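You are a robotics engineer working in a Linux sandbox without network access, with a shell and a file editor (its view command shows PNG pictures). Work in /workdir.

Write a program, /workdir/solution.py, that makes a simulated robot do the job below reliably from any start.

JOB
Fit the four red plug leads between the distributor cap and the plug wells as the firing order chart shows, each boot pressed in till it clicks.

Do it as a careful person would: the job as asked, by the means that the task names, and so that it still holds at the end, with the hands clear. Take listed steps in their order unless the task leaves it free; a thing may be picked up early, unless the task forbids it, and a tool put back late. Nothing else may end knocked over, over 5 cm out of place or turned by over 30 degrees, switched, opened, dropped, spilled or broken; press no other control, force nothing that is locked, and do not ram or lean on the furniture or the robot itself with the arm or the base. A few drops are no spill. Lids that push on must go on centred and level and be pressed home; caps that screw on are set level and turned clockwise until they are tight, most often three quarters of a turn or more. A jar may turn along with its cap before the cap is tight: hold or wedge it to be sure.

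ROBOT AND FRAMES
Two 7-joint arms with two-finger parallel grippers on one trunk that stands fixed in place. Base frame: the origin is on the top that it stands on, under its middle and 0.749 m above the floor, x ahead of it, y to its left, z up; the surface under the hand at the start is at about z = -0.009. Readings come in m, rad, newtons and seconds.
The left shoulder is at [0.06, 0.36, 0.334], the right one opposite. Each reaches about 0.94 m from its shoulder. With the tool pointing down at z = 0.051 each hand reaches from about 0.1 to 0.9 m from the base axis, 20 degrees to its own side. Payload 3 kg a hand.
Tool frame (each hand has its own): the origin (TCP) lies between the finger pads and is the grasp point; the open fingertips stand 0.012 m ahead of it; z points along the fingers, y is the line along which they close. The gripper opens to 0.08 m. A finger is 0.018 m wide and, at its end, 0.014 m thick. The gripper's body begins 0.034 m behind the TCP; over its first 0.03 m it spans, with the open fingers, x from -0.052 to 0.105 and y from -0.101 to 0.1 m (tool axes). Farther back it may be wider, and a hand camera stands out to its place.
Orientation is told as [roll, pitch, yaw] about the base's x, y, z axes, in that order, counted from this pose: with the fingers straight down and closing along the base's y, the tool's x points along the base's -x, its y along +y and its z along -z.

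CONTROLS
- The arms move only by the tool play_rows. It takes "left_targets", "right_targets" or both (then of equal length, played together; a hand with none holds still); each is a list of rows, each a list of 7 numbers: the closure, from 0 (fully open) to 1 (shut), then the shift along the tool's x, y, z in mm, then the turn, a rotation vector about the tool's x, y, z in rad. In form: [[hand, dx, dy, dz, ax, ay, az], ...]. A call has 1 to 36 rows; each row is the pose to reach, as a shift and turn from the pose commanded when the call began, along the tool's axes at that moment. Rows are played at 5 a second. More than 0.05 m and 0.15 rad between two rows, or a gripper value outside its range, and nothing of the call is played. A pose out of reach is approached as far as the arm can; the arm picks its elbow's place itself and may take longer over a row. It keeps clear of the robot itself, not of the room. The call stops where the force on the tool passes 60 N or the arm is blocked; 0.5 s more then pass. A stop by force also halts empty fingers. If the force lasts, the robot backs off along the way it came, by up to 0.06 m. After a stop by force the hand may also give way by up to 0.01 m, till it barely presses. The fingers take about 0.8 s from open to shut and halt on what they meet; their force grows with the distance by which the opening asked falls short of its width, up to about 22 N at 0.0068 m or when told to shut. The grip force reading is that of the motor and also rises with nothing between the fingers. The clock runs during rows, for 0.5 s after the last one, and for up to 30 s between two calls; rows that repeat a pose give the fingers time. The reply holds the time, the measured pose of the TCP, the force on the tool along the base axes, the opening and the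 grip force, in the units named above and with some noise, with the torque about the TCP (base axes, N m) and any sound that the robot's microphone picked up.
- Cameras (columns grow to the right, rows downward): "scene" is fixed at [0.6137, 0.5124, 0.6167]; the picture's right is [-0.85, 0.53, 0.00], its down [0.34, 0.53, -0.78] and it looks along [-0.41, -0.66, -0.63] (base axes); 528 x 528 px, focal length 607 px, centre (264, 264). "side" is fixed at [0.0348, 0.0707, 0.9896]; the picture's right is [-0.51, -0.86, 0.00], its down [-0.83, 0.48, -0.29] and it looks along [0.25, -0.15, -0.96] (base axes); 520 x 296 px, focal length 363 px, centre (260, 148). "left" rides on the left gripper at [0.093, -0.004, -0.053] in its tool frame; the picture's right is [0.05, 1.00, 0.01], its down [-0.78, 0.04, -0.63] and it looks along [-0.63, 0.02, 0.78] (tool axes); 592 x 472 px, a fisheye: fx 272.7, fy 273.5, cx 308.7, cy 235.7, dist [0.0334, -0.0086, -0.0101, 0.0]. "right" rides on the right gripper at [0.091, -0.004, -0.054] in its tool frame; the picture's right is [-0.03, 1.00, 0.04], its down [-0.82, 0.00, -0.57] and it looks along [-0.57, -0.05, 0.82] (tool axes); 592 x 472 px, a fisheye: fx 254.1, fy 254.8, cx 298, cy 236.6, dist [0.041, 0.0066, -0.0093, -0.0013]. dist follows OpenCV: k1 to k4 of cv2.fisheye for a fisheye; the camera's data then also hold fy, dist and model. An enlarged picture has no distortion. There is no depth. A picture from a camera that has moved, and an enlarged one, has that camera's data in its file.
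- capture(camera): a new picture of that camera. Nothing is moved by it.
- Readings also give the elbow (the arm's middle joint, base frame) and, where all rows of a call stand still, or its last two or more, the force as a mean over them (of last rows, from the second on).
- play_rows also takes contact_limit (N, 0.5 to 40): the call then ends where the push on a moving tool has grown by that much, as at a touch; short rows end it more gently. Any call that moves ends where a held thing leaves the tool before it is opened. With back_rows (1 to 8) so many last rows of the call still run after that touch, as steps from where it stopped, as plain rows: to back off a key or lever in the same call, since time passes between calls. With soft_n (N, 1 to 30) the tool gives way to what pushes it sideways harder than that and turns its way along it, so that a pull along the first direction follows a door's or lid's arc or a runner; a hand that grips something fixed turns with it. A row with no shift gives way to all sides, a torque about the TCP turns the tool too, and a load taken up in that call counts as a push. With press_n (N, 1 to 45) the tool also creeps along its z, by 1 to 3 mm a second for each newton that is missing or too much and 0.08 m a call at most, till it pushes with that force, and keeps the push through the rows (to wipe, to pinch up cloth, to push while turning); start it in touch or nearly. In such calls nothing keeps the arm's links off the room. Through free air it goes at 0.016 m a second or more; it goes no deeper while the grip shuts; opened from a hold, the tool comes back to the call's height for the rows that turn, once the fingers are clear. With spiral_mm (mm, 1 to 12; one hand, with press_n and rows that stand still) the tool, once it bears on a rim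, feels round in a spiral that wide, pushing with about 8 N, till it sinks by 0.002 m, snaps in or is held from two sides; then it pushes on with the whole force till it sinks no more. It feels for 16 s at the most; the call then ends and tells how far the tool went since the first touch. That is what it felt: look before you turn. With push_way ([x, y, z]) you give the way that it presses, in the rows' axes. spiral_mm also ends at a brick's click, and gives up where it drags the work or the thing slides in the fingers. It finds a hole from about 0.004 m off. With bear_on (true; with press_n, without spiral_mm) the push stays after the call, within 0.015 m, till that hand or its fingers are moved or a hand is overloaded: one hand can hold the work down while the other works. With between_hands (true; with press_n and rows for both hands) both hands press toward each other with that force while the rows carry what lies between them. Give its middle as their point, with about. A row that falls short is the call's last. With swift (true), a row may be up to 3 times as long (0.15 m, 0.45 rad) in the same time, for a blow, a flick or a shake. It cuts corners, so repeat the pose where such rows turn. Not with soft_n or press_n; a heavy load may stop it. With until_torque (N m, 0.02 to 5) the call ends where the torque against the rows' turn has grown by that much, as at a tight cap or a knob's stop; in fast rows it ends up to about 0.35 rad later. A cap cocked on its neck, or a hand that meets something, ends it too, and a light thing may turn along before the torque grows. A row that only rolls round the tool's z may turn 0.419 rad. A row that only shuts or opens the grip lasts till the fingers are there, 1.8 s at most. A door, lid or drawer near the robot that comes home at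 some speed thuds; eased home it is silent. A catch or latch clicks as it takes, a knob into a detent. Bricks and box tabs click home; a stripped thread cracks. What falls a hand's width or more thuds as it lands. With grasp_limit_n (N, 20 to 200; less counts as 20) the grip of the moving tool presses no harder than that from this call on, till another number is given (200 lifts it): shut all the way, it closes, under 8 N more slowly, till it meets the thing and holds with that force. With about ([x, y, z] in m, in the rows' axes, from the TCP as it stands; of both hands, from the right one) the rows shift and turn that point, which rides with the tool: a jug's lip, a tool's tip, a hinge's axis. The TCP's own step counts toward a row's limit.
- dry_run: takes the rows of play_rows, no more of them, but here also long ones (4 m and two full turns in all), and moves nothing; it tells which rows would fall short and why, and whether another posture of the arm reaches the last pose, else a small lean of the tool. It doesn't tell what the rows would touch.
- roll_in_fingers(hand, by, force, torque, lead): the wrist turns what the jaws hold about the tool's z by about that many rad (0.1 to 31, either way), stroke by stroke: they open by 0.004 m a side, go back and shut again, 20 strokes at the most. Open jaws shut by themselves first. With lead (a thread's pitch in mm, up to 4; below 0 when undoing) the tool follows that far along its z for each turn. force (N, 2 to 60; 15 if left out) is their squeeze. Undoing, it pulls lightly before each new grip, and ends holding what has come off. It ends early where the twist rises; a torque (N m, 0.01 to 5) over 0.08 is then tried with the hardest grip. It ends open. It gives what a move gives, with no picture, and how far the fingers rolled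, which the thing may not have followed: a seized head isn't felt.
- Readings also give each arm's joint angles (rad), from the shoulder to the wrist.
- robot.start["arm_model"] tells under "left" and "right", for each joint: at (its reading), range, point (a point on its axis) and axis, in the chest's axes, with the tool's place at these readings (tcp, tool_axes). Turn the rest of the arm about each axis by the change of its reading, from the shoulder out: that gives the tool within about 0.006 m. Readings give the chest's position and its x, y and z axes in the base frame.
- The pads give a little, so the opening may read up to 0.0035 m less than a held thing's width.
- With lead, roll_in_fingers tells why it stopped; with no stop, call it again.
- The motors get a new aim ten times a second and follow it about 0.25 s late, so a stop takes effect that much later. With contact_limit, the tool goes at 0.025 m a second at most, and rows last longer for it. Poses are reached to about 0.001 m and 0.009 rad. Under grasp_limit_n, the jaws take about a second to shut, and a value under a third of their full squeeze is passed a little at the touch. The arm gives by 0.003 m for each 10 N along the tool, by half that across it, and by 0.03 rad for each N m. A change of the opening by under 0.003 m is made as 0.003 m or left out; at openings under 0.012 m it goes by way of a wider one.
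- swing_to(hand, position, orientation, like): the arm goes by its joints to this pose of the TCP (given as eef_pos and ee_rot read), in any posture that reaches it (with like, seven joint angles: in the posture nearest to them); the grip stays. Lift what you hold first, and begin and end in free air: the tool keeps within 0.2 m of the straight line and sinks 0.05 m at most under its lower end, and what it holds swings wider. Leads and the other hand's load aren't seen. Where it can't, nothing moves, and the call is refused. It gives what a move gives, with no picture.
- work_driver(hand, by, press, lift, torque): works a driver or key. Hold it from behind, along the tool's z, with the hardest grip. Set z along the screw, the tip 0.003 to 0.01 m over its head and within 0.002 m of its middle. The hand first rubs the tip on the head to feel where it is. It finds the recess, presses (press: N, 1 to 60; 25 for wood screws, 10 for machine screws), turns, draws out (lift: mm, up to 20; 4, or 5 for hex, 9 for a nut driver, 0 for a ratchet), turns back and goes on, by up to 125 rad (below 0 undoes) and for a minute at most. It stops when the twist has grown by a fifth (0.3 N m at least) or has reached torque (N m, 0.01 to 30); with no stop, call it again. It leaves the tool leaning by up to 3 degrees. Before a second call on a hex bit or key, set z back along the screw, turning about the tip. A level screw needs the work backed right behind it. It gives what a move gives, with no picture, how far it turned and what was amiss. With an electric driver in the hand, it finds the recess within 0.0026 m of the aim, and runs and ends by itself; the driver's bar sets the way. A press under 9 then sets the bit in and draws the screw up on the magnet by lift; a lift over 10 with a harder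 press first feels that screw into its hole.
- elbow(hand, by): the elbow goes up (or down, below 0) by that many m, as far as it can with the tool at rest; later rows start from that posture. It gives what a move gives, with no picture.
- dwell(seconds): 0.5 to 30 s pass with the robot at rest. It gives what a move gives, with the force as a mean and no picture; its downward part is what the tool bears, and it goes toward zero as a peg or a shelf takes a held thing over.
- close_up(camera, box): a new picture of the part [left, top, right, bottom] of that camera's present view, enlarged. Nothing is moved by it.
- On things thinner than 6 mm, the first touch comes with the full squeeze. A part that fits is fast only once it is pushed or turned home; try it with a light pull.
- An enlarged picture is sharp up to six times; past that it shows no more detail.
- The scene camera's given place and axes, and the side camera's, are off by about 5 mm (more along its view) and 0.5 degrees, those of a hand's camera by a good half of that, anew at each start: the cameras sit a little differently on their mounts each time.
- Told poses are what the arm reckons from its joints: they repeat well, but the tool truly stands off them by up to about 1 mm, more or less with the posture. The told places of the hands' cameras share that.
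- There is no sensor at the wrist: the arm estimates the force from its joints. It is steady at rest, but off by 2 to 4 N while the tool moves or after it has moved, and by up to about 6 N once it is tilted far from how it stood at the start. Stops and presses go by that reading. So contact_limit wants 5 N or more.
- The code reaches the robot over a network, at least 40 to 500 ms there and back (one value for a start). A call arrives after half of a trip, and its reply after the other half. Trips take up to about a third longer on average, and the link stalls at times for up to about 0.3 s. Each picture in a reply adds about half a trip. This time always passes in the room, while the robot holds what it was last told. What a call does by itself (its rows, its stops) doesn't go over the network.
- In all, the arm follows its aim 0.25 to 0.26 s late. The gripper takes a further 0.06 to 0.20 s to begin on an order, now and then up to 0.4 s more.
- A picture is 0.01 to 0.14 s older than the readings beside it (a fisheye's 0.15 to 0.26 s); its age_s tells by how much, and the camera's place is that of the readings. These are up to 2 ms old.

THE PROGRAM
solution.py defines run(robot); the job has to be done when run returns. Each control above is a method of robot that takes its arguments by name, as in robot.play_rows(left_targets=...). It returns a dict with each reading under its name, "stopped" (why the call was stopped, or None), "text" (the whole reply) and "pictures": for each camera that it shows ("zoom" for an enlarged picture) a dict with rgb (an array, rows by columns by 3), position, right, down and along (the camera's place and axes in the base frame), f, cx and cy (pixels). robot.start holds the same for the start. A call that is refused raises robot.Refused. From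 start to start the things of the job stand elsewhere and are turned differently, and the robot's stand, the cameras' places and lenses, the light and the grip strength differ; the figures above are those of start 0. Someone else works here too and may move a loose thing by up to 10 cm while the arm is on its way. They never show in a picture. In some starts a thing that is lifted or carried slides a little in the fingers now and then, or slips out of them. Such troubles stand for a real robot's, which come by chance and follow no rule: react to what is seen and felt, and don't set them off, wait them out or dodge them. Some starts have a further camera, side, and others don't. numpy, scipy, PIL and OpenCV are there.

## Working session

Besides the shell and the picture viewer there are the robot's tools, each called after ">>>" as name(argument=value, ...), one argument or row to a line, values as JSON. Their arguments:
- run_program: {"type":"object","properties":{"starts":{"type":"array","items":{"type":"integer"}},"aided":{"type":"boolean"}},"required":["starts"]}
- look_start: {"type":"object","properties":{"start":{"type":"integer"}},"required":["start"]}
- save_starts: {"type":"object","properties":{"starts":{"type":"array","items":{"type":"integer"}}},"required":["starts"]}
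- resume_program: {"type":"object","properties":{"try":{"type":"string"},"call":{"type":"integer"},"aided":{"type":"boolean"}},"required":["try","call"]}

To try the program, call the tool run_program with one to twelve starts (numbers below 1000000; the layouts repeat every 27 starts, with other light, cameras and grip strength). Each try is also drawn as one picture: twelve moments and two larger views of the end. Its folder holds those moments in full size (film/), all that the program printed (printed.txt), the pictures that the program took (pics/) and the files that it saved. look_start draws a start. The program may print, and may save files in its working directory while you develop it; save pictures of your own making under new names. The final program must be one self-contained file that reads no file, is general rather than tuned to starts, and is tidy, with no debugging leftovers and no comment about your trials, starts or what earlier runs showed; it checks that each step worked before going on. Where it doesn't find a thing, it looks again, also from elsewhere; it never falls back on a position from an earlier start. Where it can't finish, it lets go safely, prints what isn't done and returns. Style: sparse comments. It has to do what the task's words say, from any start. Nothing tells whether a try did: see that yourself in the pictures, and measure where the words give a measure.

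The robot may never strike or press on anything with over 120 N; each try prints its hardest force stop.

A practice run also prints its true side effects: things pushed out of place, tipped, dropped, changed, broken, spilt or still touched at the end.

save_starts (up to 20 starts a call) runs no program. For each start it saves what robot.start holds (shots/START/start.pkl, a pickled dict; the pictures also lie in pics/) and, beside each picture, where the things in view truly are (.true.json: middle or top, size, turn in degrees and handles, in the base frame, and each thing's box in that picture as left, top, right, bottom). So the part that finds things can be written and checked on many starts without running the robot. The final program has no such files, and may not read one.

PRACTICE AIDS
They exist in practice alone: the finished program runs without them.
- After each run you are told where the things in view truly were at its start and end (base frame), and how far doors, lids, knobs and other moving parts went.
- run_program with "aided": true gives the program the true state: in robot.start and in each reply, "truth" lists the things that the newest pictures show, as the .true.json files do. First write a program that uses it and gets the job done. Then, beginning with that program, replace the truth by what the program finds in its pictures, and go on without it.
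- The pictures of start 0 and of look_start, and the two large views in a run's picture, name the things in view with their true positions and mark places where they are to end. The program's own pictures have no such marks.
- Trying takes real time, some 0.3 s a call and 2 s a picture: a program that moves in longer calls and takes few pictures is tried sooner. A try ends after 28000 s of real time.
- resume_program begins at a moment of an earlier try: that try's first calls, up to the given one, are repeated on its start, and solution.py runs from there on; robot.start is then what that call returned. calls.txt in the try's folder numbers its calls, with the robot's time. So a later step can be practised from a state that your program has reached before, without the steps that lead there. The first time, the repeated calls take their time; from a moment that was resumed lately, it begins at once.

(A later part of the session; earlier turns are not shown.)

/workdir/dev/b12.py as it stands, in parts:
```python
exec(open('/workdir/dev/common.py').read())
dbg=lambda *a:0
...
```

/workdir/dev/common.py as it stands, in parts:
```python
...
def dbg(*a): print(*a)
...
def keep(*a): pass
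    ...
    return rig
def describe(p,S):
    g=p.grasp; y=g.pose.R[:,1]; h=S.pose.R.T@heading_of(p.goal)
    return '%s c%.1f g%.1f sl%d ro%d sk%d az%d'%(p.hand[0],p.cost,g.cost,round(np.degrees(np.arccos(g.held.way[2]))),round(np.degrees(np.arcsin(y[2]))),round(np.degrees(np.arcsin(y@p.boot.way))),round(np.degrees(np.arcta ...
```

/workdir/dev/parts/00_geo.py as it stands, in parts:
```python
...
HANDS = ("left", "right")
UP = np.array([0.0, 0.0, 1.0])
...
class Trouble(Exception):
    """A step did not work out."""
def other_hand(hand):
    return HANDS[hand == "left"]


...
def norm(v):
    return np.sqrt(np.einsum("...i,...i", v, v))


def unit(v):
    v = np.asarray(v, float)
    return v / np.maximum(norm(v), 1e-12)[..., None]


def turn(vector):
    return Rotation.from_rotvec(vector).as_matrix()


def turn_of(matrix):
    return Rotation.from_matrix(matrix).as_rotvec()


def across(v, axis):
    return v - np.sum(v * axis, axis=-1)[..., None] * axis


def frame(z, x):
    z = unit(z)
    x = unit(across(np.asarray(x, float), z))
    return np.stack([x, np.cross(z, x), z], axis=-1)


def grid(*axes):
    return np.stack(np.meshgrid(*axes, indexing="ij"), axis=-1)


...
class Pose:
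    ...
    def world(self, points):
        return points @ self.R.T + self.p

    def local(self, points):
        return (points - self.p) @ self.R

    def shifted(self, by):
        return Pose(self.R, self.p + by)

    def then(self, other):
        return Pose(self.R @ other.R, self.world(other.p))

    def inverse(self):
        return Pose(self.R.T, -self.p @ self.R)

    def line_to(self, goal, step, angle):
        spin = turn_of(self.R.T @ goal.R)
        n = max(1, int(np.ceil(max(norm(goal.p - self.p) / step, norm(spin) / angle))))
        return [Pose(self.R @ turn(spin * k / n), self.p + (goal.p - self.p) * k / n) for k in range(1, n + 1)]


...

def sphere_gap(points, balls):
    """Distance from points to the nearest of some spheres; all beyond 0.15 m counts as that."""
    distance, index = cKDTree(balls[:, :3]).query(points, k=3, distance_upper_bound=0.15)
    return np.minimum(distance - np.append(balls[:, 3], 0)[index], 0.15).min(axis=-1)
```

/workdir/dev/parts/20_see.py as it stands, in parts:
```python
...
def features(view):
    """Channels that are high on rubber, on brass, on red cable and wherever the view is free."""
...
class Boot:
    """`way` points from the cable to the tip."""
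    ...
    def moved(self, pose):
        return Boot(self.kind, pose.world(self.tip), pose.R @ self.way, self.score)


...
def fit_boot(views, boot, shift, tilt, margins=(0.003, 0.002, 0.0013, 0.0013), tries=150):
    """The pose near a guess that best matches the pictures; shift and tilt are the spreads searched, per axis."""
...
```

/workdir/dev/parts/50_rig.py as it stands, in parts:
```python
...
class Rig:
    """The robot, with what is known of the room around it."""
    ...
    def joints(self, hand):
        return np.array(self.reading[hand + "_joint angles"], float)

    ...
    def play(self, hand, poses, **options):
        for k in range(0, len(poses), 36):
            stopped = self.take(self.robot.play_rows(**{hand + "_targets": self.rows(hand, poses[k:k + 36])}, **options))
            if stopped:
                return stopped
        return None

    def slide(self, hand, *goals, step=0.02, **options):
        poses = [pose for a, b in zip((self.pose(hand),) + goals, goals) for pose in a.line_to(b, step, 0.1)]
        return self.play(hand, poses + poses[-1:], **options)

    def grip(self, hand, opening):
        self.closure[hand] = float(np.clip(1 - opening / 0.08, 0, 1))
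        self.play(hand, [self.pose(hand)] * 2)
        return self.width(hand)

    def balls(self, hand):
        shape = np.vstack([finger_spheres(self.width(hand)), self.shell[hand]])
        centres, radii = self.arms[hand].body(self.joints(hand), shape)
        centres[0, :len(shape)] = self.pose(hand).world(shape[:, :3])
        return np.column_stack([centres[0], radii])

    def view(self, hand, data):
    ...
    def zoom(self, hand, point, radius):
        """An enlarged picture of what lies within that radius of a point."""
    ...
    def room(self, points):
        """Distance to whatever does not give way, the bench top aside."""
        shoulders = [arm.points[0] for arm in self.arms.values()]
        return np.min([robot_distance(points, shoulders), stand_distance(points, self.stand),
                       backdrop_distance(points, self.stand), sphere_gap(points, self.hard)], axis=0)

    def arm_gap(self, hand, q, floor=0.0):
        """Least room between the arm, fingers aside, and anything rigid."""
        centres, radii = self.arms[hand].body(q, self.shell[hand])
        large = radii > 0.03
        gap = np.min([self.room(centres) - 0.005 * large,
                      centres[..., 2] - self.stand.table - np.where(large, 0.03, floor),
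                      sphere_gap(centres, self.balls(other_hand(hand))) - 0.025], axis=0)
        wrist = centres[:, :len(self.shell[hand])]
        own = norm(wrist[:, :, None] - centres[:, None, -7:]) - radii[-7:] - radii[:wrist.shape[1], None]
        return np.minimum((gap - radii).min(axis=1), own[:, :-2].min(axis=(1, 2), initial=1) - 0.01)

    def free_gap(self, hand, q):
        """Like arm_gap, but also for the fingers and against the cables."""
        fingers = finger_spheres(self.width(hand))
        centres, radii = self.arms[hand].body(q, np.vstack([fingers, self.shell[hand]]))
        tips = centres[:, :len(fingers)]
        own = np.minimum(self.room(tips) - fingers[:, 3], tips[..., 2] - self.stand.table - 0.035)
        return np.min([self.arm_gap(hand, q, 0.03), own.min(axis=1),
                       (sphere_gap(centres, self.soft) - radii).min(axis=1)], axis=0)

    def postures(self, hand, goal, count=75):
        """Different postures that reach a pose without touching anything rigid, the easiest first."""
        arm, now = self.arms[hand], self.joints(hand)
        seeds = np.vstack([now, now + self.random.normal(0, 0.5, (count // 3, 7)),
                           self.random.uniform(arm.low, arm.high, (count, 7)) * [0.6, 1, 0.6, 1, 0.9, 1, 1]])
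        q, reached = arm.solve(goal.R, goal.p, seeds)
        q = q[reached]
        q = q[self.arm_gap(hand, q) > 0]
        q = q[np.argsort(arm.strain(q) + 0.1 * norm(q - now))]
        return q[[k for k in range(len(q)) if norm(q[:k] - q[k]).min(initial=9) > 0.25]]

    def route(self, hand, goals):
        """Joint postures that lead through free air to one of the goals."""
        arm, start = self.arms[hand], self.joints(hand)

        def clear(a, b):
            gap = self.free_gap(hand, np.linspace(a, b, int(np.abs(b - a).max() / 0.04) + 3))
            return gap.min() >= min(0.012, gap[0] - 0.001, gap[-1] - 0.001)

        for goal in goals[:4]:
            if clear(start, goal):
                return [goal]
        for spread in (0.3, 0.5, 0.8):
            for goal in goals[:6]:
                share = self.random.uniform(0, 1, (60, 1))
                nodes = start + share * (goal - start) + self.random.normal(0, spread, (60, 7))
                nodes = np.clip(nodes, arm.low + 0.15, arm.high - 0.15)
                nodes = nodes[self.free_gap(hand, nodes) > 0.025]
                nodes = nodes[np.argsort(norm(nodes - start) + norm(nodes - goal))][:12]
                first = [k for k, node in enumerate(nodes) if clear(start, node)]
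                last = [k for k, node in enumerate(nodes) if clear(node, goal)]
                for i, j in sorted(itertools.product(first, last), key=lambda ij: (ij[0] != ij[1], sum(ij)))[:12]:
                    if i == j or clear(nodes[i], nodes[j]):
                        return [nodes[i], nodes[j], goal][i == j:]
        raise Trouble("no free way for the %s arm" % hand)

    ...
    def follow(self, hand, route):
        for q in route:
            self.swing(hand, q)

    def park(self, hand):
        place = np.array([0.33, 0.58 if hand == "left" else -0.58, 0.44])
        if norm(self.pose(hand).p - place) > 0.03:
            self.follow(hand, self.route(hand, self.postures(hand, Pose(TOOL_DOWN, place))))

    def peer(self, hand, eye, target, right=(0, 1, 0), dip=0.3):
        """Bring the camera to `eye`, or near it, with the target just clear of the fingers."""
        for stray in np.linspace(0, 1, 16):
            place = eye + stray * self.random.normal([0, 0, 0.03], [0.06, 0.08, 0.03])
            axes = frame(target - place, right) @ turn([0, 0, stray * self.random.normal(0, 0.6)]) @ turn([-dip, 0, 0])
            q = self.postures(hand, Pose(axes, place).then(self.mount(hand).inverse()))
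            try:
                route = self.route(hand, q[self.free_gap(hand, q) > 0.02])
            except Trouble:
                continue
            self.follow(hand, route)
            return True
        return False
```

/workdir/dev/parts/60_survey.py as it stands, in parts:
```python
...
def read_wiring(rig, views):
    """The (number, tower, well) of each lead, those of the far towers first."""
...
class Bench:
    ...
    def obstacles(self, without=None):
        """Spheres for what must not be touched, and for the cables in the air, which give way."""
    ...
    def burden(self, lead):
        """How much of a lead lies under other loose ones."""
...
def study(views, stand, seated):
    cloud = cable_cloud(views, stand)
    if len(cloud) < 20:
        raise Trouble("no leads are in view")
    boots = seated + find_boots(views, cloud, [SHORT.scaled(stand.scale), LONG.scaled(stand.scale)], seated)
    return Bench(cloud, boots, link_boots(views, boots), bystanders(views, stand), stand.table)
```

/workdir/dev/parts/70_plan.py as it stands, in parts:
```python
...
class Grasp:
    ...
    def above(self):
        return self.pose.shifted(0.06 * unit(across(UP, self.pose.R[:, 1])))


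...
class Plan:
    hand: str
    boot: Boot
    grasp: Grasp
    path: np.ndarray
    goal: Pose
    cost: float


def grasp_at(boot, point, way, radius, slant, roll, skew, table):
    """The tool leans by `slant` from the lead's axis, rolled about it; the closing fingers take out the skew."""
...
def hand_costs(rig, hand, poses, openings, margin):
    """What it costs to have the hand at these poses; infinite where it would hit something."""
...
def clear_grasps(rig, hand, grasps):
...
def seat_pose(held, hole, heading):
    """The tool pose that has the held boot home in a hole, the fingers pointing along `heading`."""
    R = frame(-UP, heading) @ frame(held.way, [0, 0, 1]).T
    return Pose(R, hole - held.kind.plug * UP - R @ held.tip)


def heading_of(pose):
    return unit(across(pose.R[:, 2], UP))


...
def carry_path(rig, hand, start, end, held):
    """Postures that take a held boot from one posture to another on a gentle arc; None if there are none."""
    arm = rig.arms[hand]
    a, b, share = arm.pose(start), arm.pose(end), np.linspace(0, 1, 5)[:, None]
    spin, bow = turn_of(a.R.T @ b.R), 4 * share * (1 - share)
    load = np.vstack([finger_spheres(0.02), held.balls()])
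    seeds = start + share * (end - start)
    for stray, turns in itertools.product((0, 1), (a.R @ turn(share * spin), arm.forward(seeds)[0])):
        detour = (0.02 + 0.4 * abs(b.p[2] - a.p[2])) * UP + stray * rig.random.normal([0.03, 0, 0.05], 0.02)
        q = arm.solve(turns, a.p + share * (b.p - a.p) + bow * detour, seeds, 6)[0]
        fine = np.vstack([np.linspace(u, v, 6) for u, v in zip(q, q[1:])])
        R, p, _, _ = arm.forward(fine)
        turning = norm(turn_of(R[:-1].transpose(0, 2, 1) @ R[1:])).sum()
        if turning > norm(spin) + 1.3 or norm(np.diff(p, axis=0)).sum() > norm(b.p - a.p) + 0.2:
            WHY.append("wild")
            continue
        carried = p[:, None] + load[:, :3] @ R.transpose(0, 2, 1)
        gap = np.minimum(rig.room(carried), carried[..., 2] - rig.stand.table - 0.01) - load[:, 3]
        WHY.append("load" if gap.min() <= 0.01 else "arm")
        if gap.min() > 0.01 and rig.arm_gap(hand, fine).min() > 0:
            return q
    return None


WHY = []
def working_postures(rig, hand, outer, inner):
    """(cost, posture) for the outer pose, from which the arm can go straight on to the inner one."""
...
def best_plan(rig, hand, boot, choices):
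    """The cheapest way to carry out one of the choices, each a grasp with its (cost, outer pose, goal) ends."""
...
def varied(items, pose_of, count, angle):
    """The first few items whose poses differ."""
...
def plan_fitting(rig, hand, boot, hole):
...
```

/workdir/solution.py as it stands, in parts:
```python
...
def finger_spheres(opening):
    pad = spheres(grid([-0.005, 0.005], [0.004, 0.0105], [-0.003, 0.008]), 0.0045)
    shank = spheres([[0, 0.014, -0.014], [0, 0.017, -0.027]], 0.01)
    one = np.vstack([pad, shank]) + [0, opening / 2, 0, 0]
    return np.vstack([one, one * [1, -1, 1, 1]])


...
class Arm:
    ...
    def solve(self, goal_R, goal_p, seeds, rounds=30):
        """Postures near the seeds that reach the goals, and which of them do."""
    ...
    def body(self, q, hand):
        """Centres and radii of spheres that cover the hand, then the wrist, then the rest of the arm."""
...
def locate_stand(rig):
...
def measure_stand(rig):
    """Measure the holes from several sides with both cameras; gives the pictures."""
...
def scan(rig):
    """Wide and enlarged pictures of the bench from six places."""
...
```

```bash
cd /workdir && python3 - <<'E'
f='dev/parts/50_rig.py';s=open(f).read()
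a=s.index("    def arm_gap");b=s.index("    def postures(")
s=s[:a]+'''    def arm_gap(self, hand, q, floor=0.0):
        """Least room between the arm, fingers aside, and anything rigid but the other arm."""
        centres, radii = self.arms[hand].body(q, self.shell[hand])
        large = radii > 0.03
        gap = np.minimum(self.room(centres) - 0.005 * large,
                         centres[..., 2] - self.stand.table - np.where(large, 0.03, floor)) - radii
        own = norm(centres[:, ~large, None] - centres[:, None, -7:]) - radii[-7:] - radii[~large, None]
        return np.minimum(gap.min(axis=1), own.min(axis=(1, 2)) - 0.01)

    def free_gaps(self, hand, q):
        """Least room of the whole arm to anything rigid, and to the cables."""
        fingers = finger_spheres(self.width(hand))
        centres, radii = self.arms[hand].body(q, np.vstack([fingers, self.shell[hand]]))
        tips = centres[:, :len(fingers)]
        own = np.minimum(self.room(tips) - fingers[:, 3], tips[..., 2] - self.stand.table - 0.035)
        other = sphere_gap(centres, self.balls(other_hand(hand)), 0.3) - radii - 0.025
        return np.column_stack([np.min([self.arm_gap(hand, q, 0.03), own.min(axis=1), other.min(axis=1)], axis=0),
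                                (sphere_gap(centres, self.soft) - radii).min(axis=1)])

'''+s[b:]
s=s.replace('''            gap = self.free_gap(hand, np.linspace(a, b, int(np.abs(b - a).max() / 0.04) + 3))
            return gap.min() >= min(0.012, gap[0] - 0.001, gap[-1] - 0.001)
''','''            gaps = self.free_gaps(hand, np.linspace(a, b, int(np.abs(b - a).max() / 0.04) + 3))
            return np.all(gaps >= np.minimum(0.012, gaps[[0, -1]].min(axis=0) - 0.002))
''').replace("self.free_gap(hand, nodes) > 0.025","self.free_gaps(hand, nodes).min(axis=1) > 0.025").replace("self.free_gap(hand, q) > 0.02","self.free_gaps(hand, q).min(axis=1) > 0.02")
s=s.replace('''        return self.play(hand, poses + poses[-1:], **options)
''','''        return self.play(hand, poses + poses[-1:], **options)

    def can_slide(self, hand, *goals):
        q = [self.joints(hand)]
        for a, b in zip((self.pose(hand),) + goals, goals):
            for pose in a.line_to(b, 0.02, 0.1):
                solved, reached = self.arms[hand].solve(pose.R, pose.p, q[-1])
                if not reached[0] or norm(solved[0] - q[-1]) > 0.6:
                    return False
                q.append(solved[0])
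        gaps = self.arm_gap(hand, np.array(q))
        return gaps.min() > min(0.003, gaps[0] - 0.002)
''')
open(f,'w').write(s)
f='dev/parts/00_geo.py';s=open(f).read()
a=s.index("def sphere_gap")
s=s[:a]+'''def sphere_gap(points, balls, far=0.13):
    """Distance from points to the nearest of some spheres, up to `far`."""
    distance, index = cKDTree(balls[:, :3]).query(points, k=3, distance_upper_bound=far)
    return np.minimum(distance - np.append(balls[:, 3], 0)[index], far).min(axis=-1)
'''
open(f,'w').write(s)
f='dev/parts/70_plan.py';s=open(f).read()
s=s.replace('            WHY.append("wild")\n','').replace('''        WHY.append("load" if gap.min() <= 0.01 else "arm")\n''','').replace("WHY = []\n","")
s=s.replace("    boot: Boot\n    grasp: Grasp","    boot: Boot\n    grasp: Grasp")
s+='''

def resting_places(rig, lead, boot, hole):
    """A few poses on the bench from which the boot can be taken and fitted."""
    stand, kind = rig.stand, boot.kind
    mate = lead.long if boot is lead.short else lead.short
    outward = 1 if kind.name == "short" else -1
    options = []
    for place in grid(np.arange(-0.26, -0.07, 0.02), np.arange(-0.3, 0.42, 0.03), [kind.radius]).reshape(-1, 3):
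        middle = stand.pose.world(place)
        span = across(middle - mate.root, UP)
        way = unit(span) if mate.seated else unit(unit(span) + across(boot.way, UP))
        wanted = 0.85 * lead.length if mate.seated else np.clip(norm(span), lead.length + 0.03, lead.length + 0.1)
        cost = 30 * abs(norm(span) - wanted) + 5 * norm(middle - boot.middle) - outward * way @ stand.pose.R[:, 1]
        if norm(middle - boot.middle) > 0.03 and not (mate.seated and norm(span) > 0.9 * lead.length):
            options.append((cost, Boot(kind, middle + way * (kind.plug + kind.body) / 2, way)))
    grasps = [grasp_at(b, b.middle, b.way, kind.radius, 1.0, 0, 0, stand.table) for _, b in options]
    costs = np.array([cost for cost, _ in options]) + rig.random.uniform(0, 0.5, len(options))
    for shift in np.array([[0, 0, 0], [0.015, 0, 0], [-0.015, 0, 0], [0, 0.02, 0], [0, -0.02, 0]]):
        costs += np.minimum(hand_costs(rig, "left", [g.pose.shifted(shift) for g in grasps], [0.04] * len(grasps), 0.003), 3)
    places = []
    for k in np.argsort(costs)[:12]:
        if len(places) < 3 and any(plan_fitting(rig, hand, options[k][1], hole) for hand in HANDS[::-outward]):
            places.append((costs[k], options[k][1]))
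    return places


def plan_shifting(rig, hand, lead, boot, places):
    """Take the boot any way round, or else its cable, and lay it at one of the places."""
    table = rig.stand.table
    line = lead.line if boot is lead.short else lead.line[::-1]
    holds = [(0, boot.middle, boot.way, boot.kind.radius)]
    holds += [(1.5 + 0.12 * k, line[k - 1:k + 2].mean(axis=0), unit(line[k - 2] - line[k + 2]), CABLE_RADIUS)
              for k in range(2, len(line) - 3, 3)]
    grasps = []
    for cost, point, way, radius in holds:
        rolls = (0, -20, 20, -40, 40) if point[2] > table + 0.018 else (0,)
        for slant, roll, skew in np.radians(list(itertools.product((52, 70, 90, -70, 110, 128, -90, -110, -128),
                                                                  rolls, (0, -25, 25, -50, 50)))):
            grasp = grasp_at(boot, np.maximum(point, [-9, -9, table + radius]), way, radius, slant, roll, skew, table)
            if grasp:
                grasp.cost += cost + abs(np.cos(slant)) * (3 if cost else 0.5)
                grasps.append(grasp)
    choices = []
    for grasp in varied(clear_grasps(rig, hand, grasps), lambda g: g.pose, 8, 0.7):
        ends = []
        for cost, place in places:
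            lying = grasp.held.moved(grasp.pose)
            full = frame(place.way, UP) @ frame(lying.way, -grasp.pose.R[:, 2]).T
            for share in (1, 0.5):
                R = turn(share * turn_of(full)) @ grasp.pose.R
                goal = Pose(R, place.middle - R @ grasp.held.middle)
                goal.p[2] = table + 0.004 - (finger_spheres(0.03)[:, :3] @ R.T)[:, 2].min() + 0.0045
                extra = hand_costs(rig, hand, [goal], [0.03], 0.003)[0]
                if extra < np.inf:
                    ends.append((cost + extra + (1 - share) * 2 * norm(turn_of(full)), goal.shifted(0.05 * UP), goal))
        choices.append((grasp, sorted(ends, key=lambda end: end[0])[:3]))
    dbg("  shift", hand, len(grasps), [len(c[1]) for c in choices])
    return best_plan(rig, hand, boot, choices)
'''
open(f,'w').write(s)
E
cat > dev/parts/80_act.py <<'E'


# ---------------------------------------------------------------- handling a boot

def pick_up(rig, plan):
    hand, grasp, boot = plan.hand, plan.grasp, plan.boot
    on_boot = norm(grasp.held.middle) < 0.02
    rig.park(other_hand(hand))
    rig.grip(hand, grasp.opening)
    rig.follow(hand, rig.route(hand, plan.path[:1]))
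    goal, rise = grasp.pose, grasp.above.p - grasp.pose.p
    if on_boot:
        view = rig.zoom(hand, boot.middle, 0.06)
        seen = fit_boot([view], boot, [0.003, 0.003, 0], [0.06, 0.06, 0])
        dbg("PRE", seen.score, seen.middle - boot.middle, seen.way - boot.way)
        keep("pre%03d" % len(rig.robot.calls), (view, boot, seen))
        if seen.score < 0.35 or norm(seen.middle - boot.middle) > 0.008 or norm(seen.way - boot.way) > 0.25:
            raise Trouble("the boot is no longer where it was")
        goal = goal.shifted(seen.middle - boot.middle)
    if rig.slide(hand, goal.shifted(0.35 * rise), step=0.012):
        raise Trouble("the hand met something on its way down")
    rig.slide(hand, goal, step=0.004, contact_limit=8)
    if norm(rig.pose(hand).p - goal.p) > 0.005:
        raise Trouble("the hand did not get down to the lead")
    width = rig.grip(hand, 0)
    thickness = 2 * (boot.kind.radius if on_boot else CABLE_RADIUS)
    dbg("WIDTH", width, thickness)
    if not thickness - 0.005 < width < thickness + 0.005:
        raise Trouble("the fingers did not close on the lead")
    if rig.slide(hand, grasp.above, step=0.012):
        raise Trouble("the lead was lost while lifting it")
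    rig.follow(hand, plan.path[1:])


def look_in_hand(rig, hand, held):
    """Where the boot really sits in the fingers."""
    pose = rig.pose(hand)
    view = rig.zoom(hand, pose.world(held.at(0.8 * held.kind.plug)), 0.045)
    features(view)
    view.pose = pose.inverse().then(view.pose)
    seen = fit_boot([view], held, [0.003, 0.001, 0.003], 0.12, (0.003, 0.002, 0.001, 0.0006, 0.0004, 0.0004), 1000)
    dbg("HELD", seen.score, "tip", held.tip, seen.tip, "way", held.way, seen.way)
    keep("held%03d" % len(rig.robot.calls), (view, held, seen, pose))
    if seen.score < 0.35:
        raise Trouble("the boot is not seen in the fingers")
    return seen


def insert(rig, plan, hole):
    hand, kind, mouth = plan.hand, plan.boot.kind, rig.stand.holes[hole]
    heading = heading_of(plan.goal)
    held = look_in_hand(rig, hand, plan.grasp.held)
    seat = seat_pose(held, mouth, heading)
    rig.slide(hand, seat.shifted((kind.plug + 0.025) * UP), seat.shifted((kind.plug + 0.008) * UP), step=0.01)
    held = look_in_hand(rig, hand, held)
    seat = seat_pose(held, mouth, heading)
    rig.slide(hand, seat.shifted((kind.plug + 0.003) * UP), step=0.004)
    rig.sounds = ""
    rig.play(hand, [rig.pose(hand)] * 11, press_n=25, spiral_mm=5, push_way=(seat.R.T @ -UP).tolist())
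    dbg("PRESS", rig.sounds, seat.R.T @ (rig.pose(hand).p - seat.p), rig.pose(hand).p - seat.p)
    if not rig.sounds:
        rig.play(hand, [rig.pose(hand)] * 8, press_n=44, push_way=(seat.R.T @ -UP).tolist())
        dbg("PRESS2", rig.sounds, rig.pose(hand).p - seat.p)
    if not rig.sounds:
        keep("fail%03d" % len(rig.robot.calls), rig.zoom(hand, mouth, 0.045))
        raise Trouble("the boot did not click")
    return Boot(kind, mouth - kind.plug * UP, -UP, 1.0, hole)


def withdraw(rig, hand, away=np.zeros(3)):
    """Let go and move the hand out into free air, if possible toward `away`."""
    rig.grip(hand, rig.width(hand) + 0.009)
    pose = rig.pose(hand)
    for way in (-pose.R[:, 2], unit(UP - pose.R[:, 2]), UP):
        if rig.can_slide(hand, pose.shifted(0.04 * way)):
            rig.slide(hand, pose.shifted(0.04 * way), step=0.01)
            break


def lay_down(rig, plan):
    rig.slide(plan.hand, plan.goal.shifted(0.015 * UP), step=0.012)
    rig.slide(plan.hand, plan.goal, step=0.005, contact_limit=6)


def arch(first, second, length):
    """Spheres that roughly cover the cable between two boots."""
    t = np.linspace(0, 1, 30)[:, None]
    for lever in np.arange(0.02, 0.4, 0.01):
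        line = ((1 - t) ** 2 * (1 + 2 * t) * first.root + t ** 2 * (3 - 2 * t) * second.root
                - 3 * lever * t * (1 - t) * ((1 - t) * first.way + t * second.way))
        if norm(np.diff(line, axis=0)).sum() > length:
            break
    return np.hstack([line, CABLE_RADIUS + 0.08 * t * (1 - t)])


# ---------------------------------------------------------------- the job

def next_steps(bench, wiring, seated):
    """The (lead, boot, hole) that could be done next, those of leads that lie free first."""
    filled = {boot.hole for boot in seated}
    for _, tower, well in wiring:
        if tower not in filled:
            return [(lead, lead.short, tower) for lead in sorted(bench.leads, key=bench.burden) if not lead.short.seated]
        if well not in filled:
            return [(lead, lead.long, well) for lead in bench.leads if lead.short.hole == tower and not lead.long.seated]
    return []


def choose(rig, bench, steps):
    """The lead to take, the plan for it and its hole; no hole if it has to be laid elsewhere first."""
    for _, group in itertools.groupby(steps, key=lambda step: bench.burden(step[0]) > 0):
        group, found = list(group), []
        for lead, boot, hole in group:
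            rig.hard, rig.soft = bench.obstacles(lead)
            found += [(lead, plan, hole) for plan in (plan_fitting(rig, h, boot, hole) for h in HANDS) if plan]
        for lead, boot, hole in group if not found else ():
            rig.hard, rig.soft = bench.obstacles(lead)
            places = resting_places(rig, lead, boot, hole)
            found += [(lead, plan, None) for plan in (plan_shifting(rig, h, lead, boot, places) for h in HANDS) if plan]
        rig.hard, rig.soft = bench.obstacles()
        if found:
            return min(found, key=lambda item: item[1].cost)
    raise Trouble("no way to take the next boot")


def work(rig, wiring, seated):
    for turn_number in range(12):
        views = scan(rig)
        bench = study(views, rig.stand, seated)
        rig.hard, rig.soft = bench.obstacles()
        keep("scan%02d" % turn_number, dict(views=views, stand=rig.stand, seated=seated, boots=bench.boots, cloud=bench.cloud, leads=bench.leads, call=len(rig.robot.calls)))
        dbg("SCAN", turn_number, [(b.kind.name[0], round(float(b.score), 2)) for b in bench.boots], [(l.short.hole, l.long.hole, round(float(l.length), 3), int(bench.burden(l))) for l in bench.leads])
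        if len(seated) == 8:
            return
        lead, plan, hole = choose(rig, bench, next_steps(bench, wiring, seated))
        dbg("PLAN", hole, plan.boot.kind.name, rig.stand.pose.local(plan.boot.middle), plan.boot.way, describe(plan, rig.stand))
        try:
            pick_up(rig, plan)
            rig.hard, rig.soft = bench.obstacles(lead)
            if hole is None:
                lay_down(rig, plan)
            else:
                seated.append(insert(rig, plan, hole))
                mate = lead.long if plan.boot is lead.short else lead.short
                rig.hard = np.vstack([rig.hard, seated[-1].balls()])
                rig.soft = np.vstack([rig.soft, arch(seated[-1], mate, lead.length)])
        except Trouble as trouble:
            dbg("TROUBLE", trouble)
            print(trouble)
        withdraw(rig, plan.hand)


def run(robot):
    rig = Rig(robot)
    locate_stand(rig)
    wiring = read_wiring(rig, measure_stand(rig))
    seated = []
    work(rig, wiring, seated)
    print("seated", len(seated))
E
python3 - <<'E'
s=open('/workdir/dev/common.py').read()
a=s.index("def describe"); open('/workdir/dev/dbg.py','a').write(s[a:])
E
cat > dev/mk.sh <<'E'
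cd /workdir; cat dev/parts/*.py dev/dbg.py > solution.py; python3 -c "import solution"
E
sh dev/mk.sh
```

```text
(no output)
```

>>> run_program(
  starts=[0,9,21],
  aided=true,
)

```text
start 0: the program ran to its end; ended at 294 s after 152 calls; force stops 3, the hardest at 62 N; side effects: none; picture: runs/010_start0/film.png
truly, at the start (base frame, m): plug lead middle [0.203, -0.009, -0.004]; short lead boot middle [0.225, 0.207, -0.001], turned -6.0 degrees; long lead boot middle [0.178, -0.238, 0.001], turned -6.0 degrees; plug lead middle [0.219, -0.115, -0.004]; short lead boot middle [0.254, 0.1, -0.001], turned -9.0 degrees; long lead boot middle [0.182, -0.342, 0.001], turned -9.0 degrees; plug lead middle [0.276, -0.168, -0.002]; short lead boot middle [0.295, 0.047, -0.001], turned 5.0 degrees; long lead boot middle [0.285, -0.395, 0.001], turned 11.0 degrees; plug lead middle [0.309, -0.009, -0.001]; short lead boot middle [0.4, 0.185, -0.001], turned -33.0 degrees; long lead boot middle [0.26, -0.232, 0.01], turned 0.0 degrees; firing order chart middle [0.591, -0.137, 0.121], turned -103.0 degrees; shimmed tappet middle [0.42, -0.525, 0.004], turned -53.0 degrees; shimmed tappet middle [0.306, -0.536, 0.004], turned -110.0 degrees; shimmed tappet middle [0.244, -0.484, 0.004], turned -127.0 degrees
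truly, at the end (base frame, m): plug lead middle [0.367, -0.173, 0.052]; short lead boot middle [0.379, 0.029, 0.051], turned 32.0 degrees; long lead boot middle [0.258, -0.363, 0.008], turned 138.0 degrees; plug lead middle [0.355, -0.273, 0.04]; short lead boot middle [0.49, -0.119, 0.004], turned -51.0 degrees; long lead boot middle [0.176, -0.406, 0.006], turned -169.0 degrees; plug lead middle [0.364, -0.242, 0.039]; short lead boot middle [0.493, -0.096, 0.005], turned -161.0 degrees; long lead boot middle [0.258, -0.427, 0.002], turned -20.0 degrees; plug lead middle [0.431, -0.132, 0.123]; short lead boot middle [0.445, -0.015, 0.08], turned 35.0 degrees; long lead boot middle [0.321, -0.286, 0.054], turned 180.0 degrees; firing order chart middle [0.591, -0.137, 0.121], turned -103.0 degrees
the boot did not click
the boot did not click
CRASH ^^^
  File "solution.py", line 989, in swing
    raise Trouble("a move was stopped: %s" % reply["stopped"])
<run_path>.Trouble: a move was stopped: stopped (right hand): the force on the tool passed its limit at 60 N (the readings are from after the stop); the commanded pose is now the measured one

start 9: the program ran to its end; ended at 437 s after 287 calls; force stops 0; side effects: ig lead1 tower is still touched; ig lead1 is still touched; picture: runs/010_start9/film.png
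truly, at the start (base frame, m): plug lead middle [0.177, 0.082, -0.004]; short lead boot middle [0.168, 0.301, -0.002], turned 2.0 degrees; long lead boot middle [0.187, -0.15, 0.001], turned 2.0 degrees; plug lead middle [0.218, 0.105, -0.002]; short lead boot middle [0.216, 0.324, -0.002], turned -2.0 degrees; long lead boot middle [0.227, -0.127, 0.001], turned -176.0 degrees; plug lead middle [0.259, -0.014, -0.004]; short lead boot middle [0.278, 0.205, -0.002], turned -5.0 degrees; long lead boot middle [0.239, -0.245, 0.001], turned -4.0 degrees; plug lead middle [0.334, 0.091, -0.004]; short lead boot middle [0.333, 0.31, -0.002], turned 0.0 degrees; long lead boot middle [0.334, -0.142, 0.001], turned 0.0 degrees; shimmed tappet middle [0.536, -0.324, 0.003], turned -108.0 degrees; firing order chart middle [0.633, -0.002, 0.123], turned -91.0 degrees; shimmed tappet middle [0.495, -0.37, 0.003], turned -56.0 degrees; camshaft middle [0.438, -0.473, 0.028], turned -175.0 degrees
truly, at the end (base frame, m): plug lead middle [0.351, -0.017, 0.125]; short lead boot middle [0.402, 0.148, 0.096], turned 41.0 degrees; long lead boot middle [0.228, -0.136, 0.015], turned 128.0 degrees; plug lead middle [0.448, 0.019, 0.054]; short lead boot middle [0.47, 0.222, 0.031], turned 14.0 degrees; long lead boot middle [0.32, -0.151, 0.013], turned 139.0 degrees; plug lead middle [0.428, 0.119, 0.045]; short lead boot middle [0.512, -0.071, 0.003], turned -51.0 degrees; long lead boot middle [0.324, 0.316, 0.005], turned 17.0 degrees; plug lead middle [0.427, 0.169, 0.012]; short lead boot middle [0.59, 0.217, 0.001], turned -161.0 degrees; long lead boot middle [0.303, -0.011, 0.002], turned 164.0 degrees; firing order chart middle [0.633, -0.002, 0.123], turned -91.0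 degrees
the boot did not click
the boot did not click
the fingers did not close on the lead
the fingers did not close on the lead
the boot did not click
the boot did not click
CRASH ution.py", line 991, in swing
    self.swing(hand, (start + q) / 2, depth - 1)
    ~~~~~~~~~~^^^^^^^^^^^^^^^^^^^^^^^^^^^^^^^^^^
  File "solution.py", line 986, in swing
    raise Trouble("a move was refused: %s" % refusal)
<run_path>.Trouble: a move was refused: it found no way there; nothing moved

start 21: the program ran to its end; ended at 350 s after 197 calls; force stops 2, the hardest at 74 N; side effects: ig lead4 is still touched; picture: runs/010_start21/film.png
truly, at the start (base frame, m): plug lead middle [0.194, 0.077, 0.003]; short lead boot middle [0.245, 0.29, 0.006], turned -13.0 degrees; long lead boot middle [0.14, -0.15, 0.008], turned -13.0 degrees; plug lead middle [0.257, 0.212, 0.003]; short lead boot middle [0.276, 0.431, 0.006], turned -5.0 degrees; long lead boot middle [0.237, -0.02, 0.008], turned -5.0 degrees; plug lead middle [0.324, 0.071, 0.003]; short lead boot middle [0.307, 0.29, 0.006], turned 4.0 degrees; long lead boot middle [0.342, -0.162, 0.008], turned 5.0 degrees; plug lead middle [0.37, 0.263, 0.003]; short lead boot middle [0.39, 0.482, 0.006], turned -5.0 degrees; long lead boot middle [0.354, 0.03, 0.008], turned -4.0 degrees; firing order chart middle [0.671, 0.193, 0.125], turned -87.0 degrees; shimmed tappet middle [0.476, -0.191, 0.011], turned -110.0 degrees
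truly, at the end (base frame, m): plug lead middle [0.194, 0.077, 0.003]; short lead boot middle [0.245, 0.29, 0.006], turned -13.0 degrees; long lead boot middle [0.14, -0.15, 0.008], turned -13.0 degrees; plug lead middle [0.487, 0.108, 0.09]; short lead boot middle [0.506, 0.239, 0.027], turned 32.0 degrees; long lead boot middle [0.319, 0.027, 0.027], turned 121.0 degrees; plug lead middle [0.325, 0.071, 0.003]; short lead boot middle [0.318, 0.29, 0.006], turned -2.0 degrees; long lead boot middle [0.342, -0.162, 0.008], turned 5.0 degrees; plug lead middle [0.461, 0.168, 0.191]; short lead boot middle [0.473, 0.29, 0.094], turned -12.0 degrees; long lead boot middle [0.43, 0.05, 0.069], turned -168.0 degrees; firing order chart middle [0.671, 0.193, 0.125], turned -87.0 degrees; shimmed tappet middle [0.476, -0.191, 0.011], turned -110.0 degrees
no free way for the left arm
no free way for the left arm
the boot did not click
CRASH ^^^
  File "solution.py", line 989, in swing
    raise Trouble("a move was stopped: %s" % reply["stopped"])
<run_path>.Trouble: a move was stopped: stopped (right hand): the force on the tool passed its limit at 74 N (the readings are from after the stop); the commanded pose is now the measured one
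```

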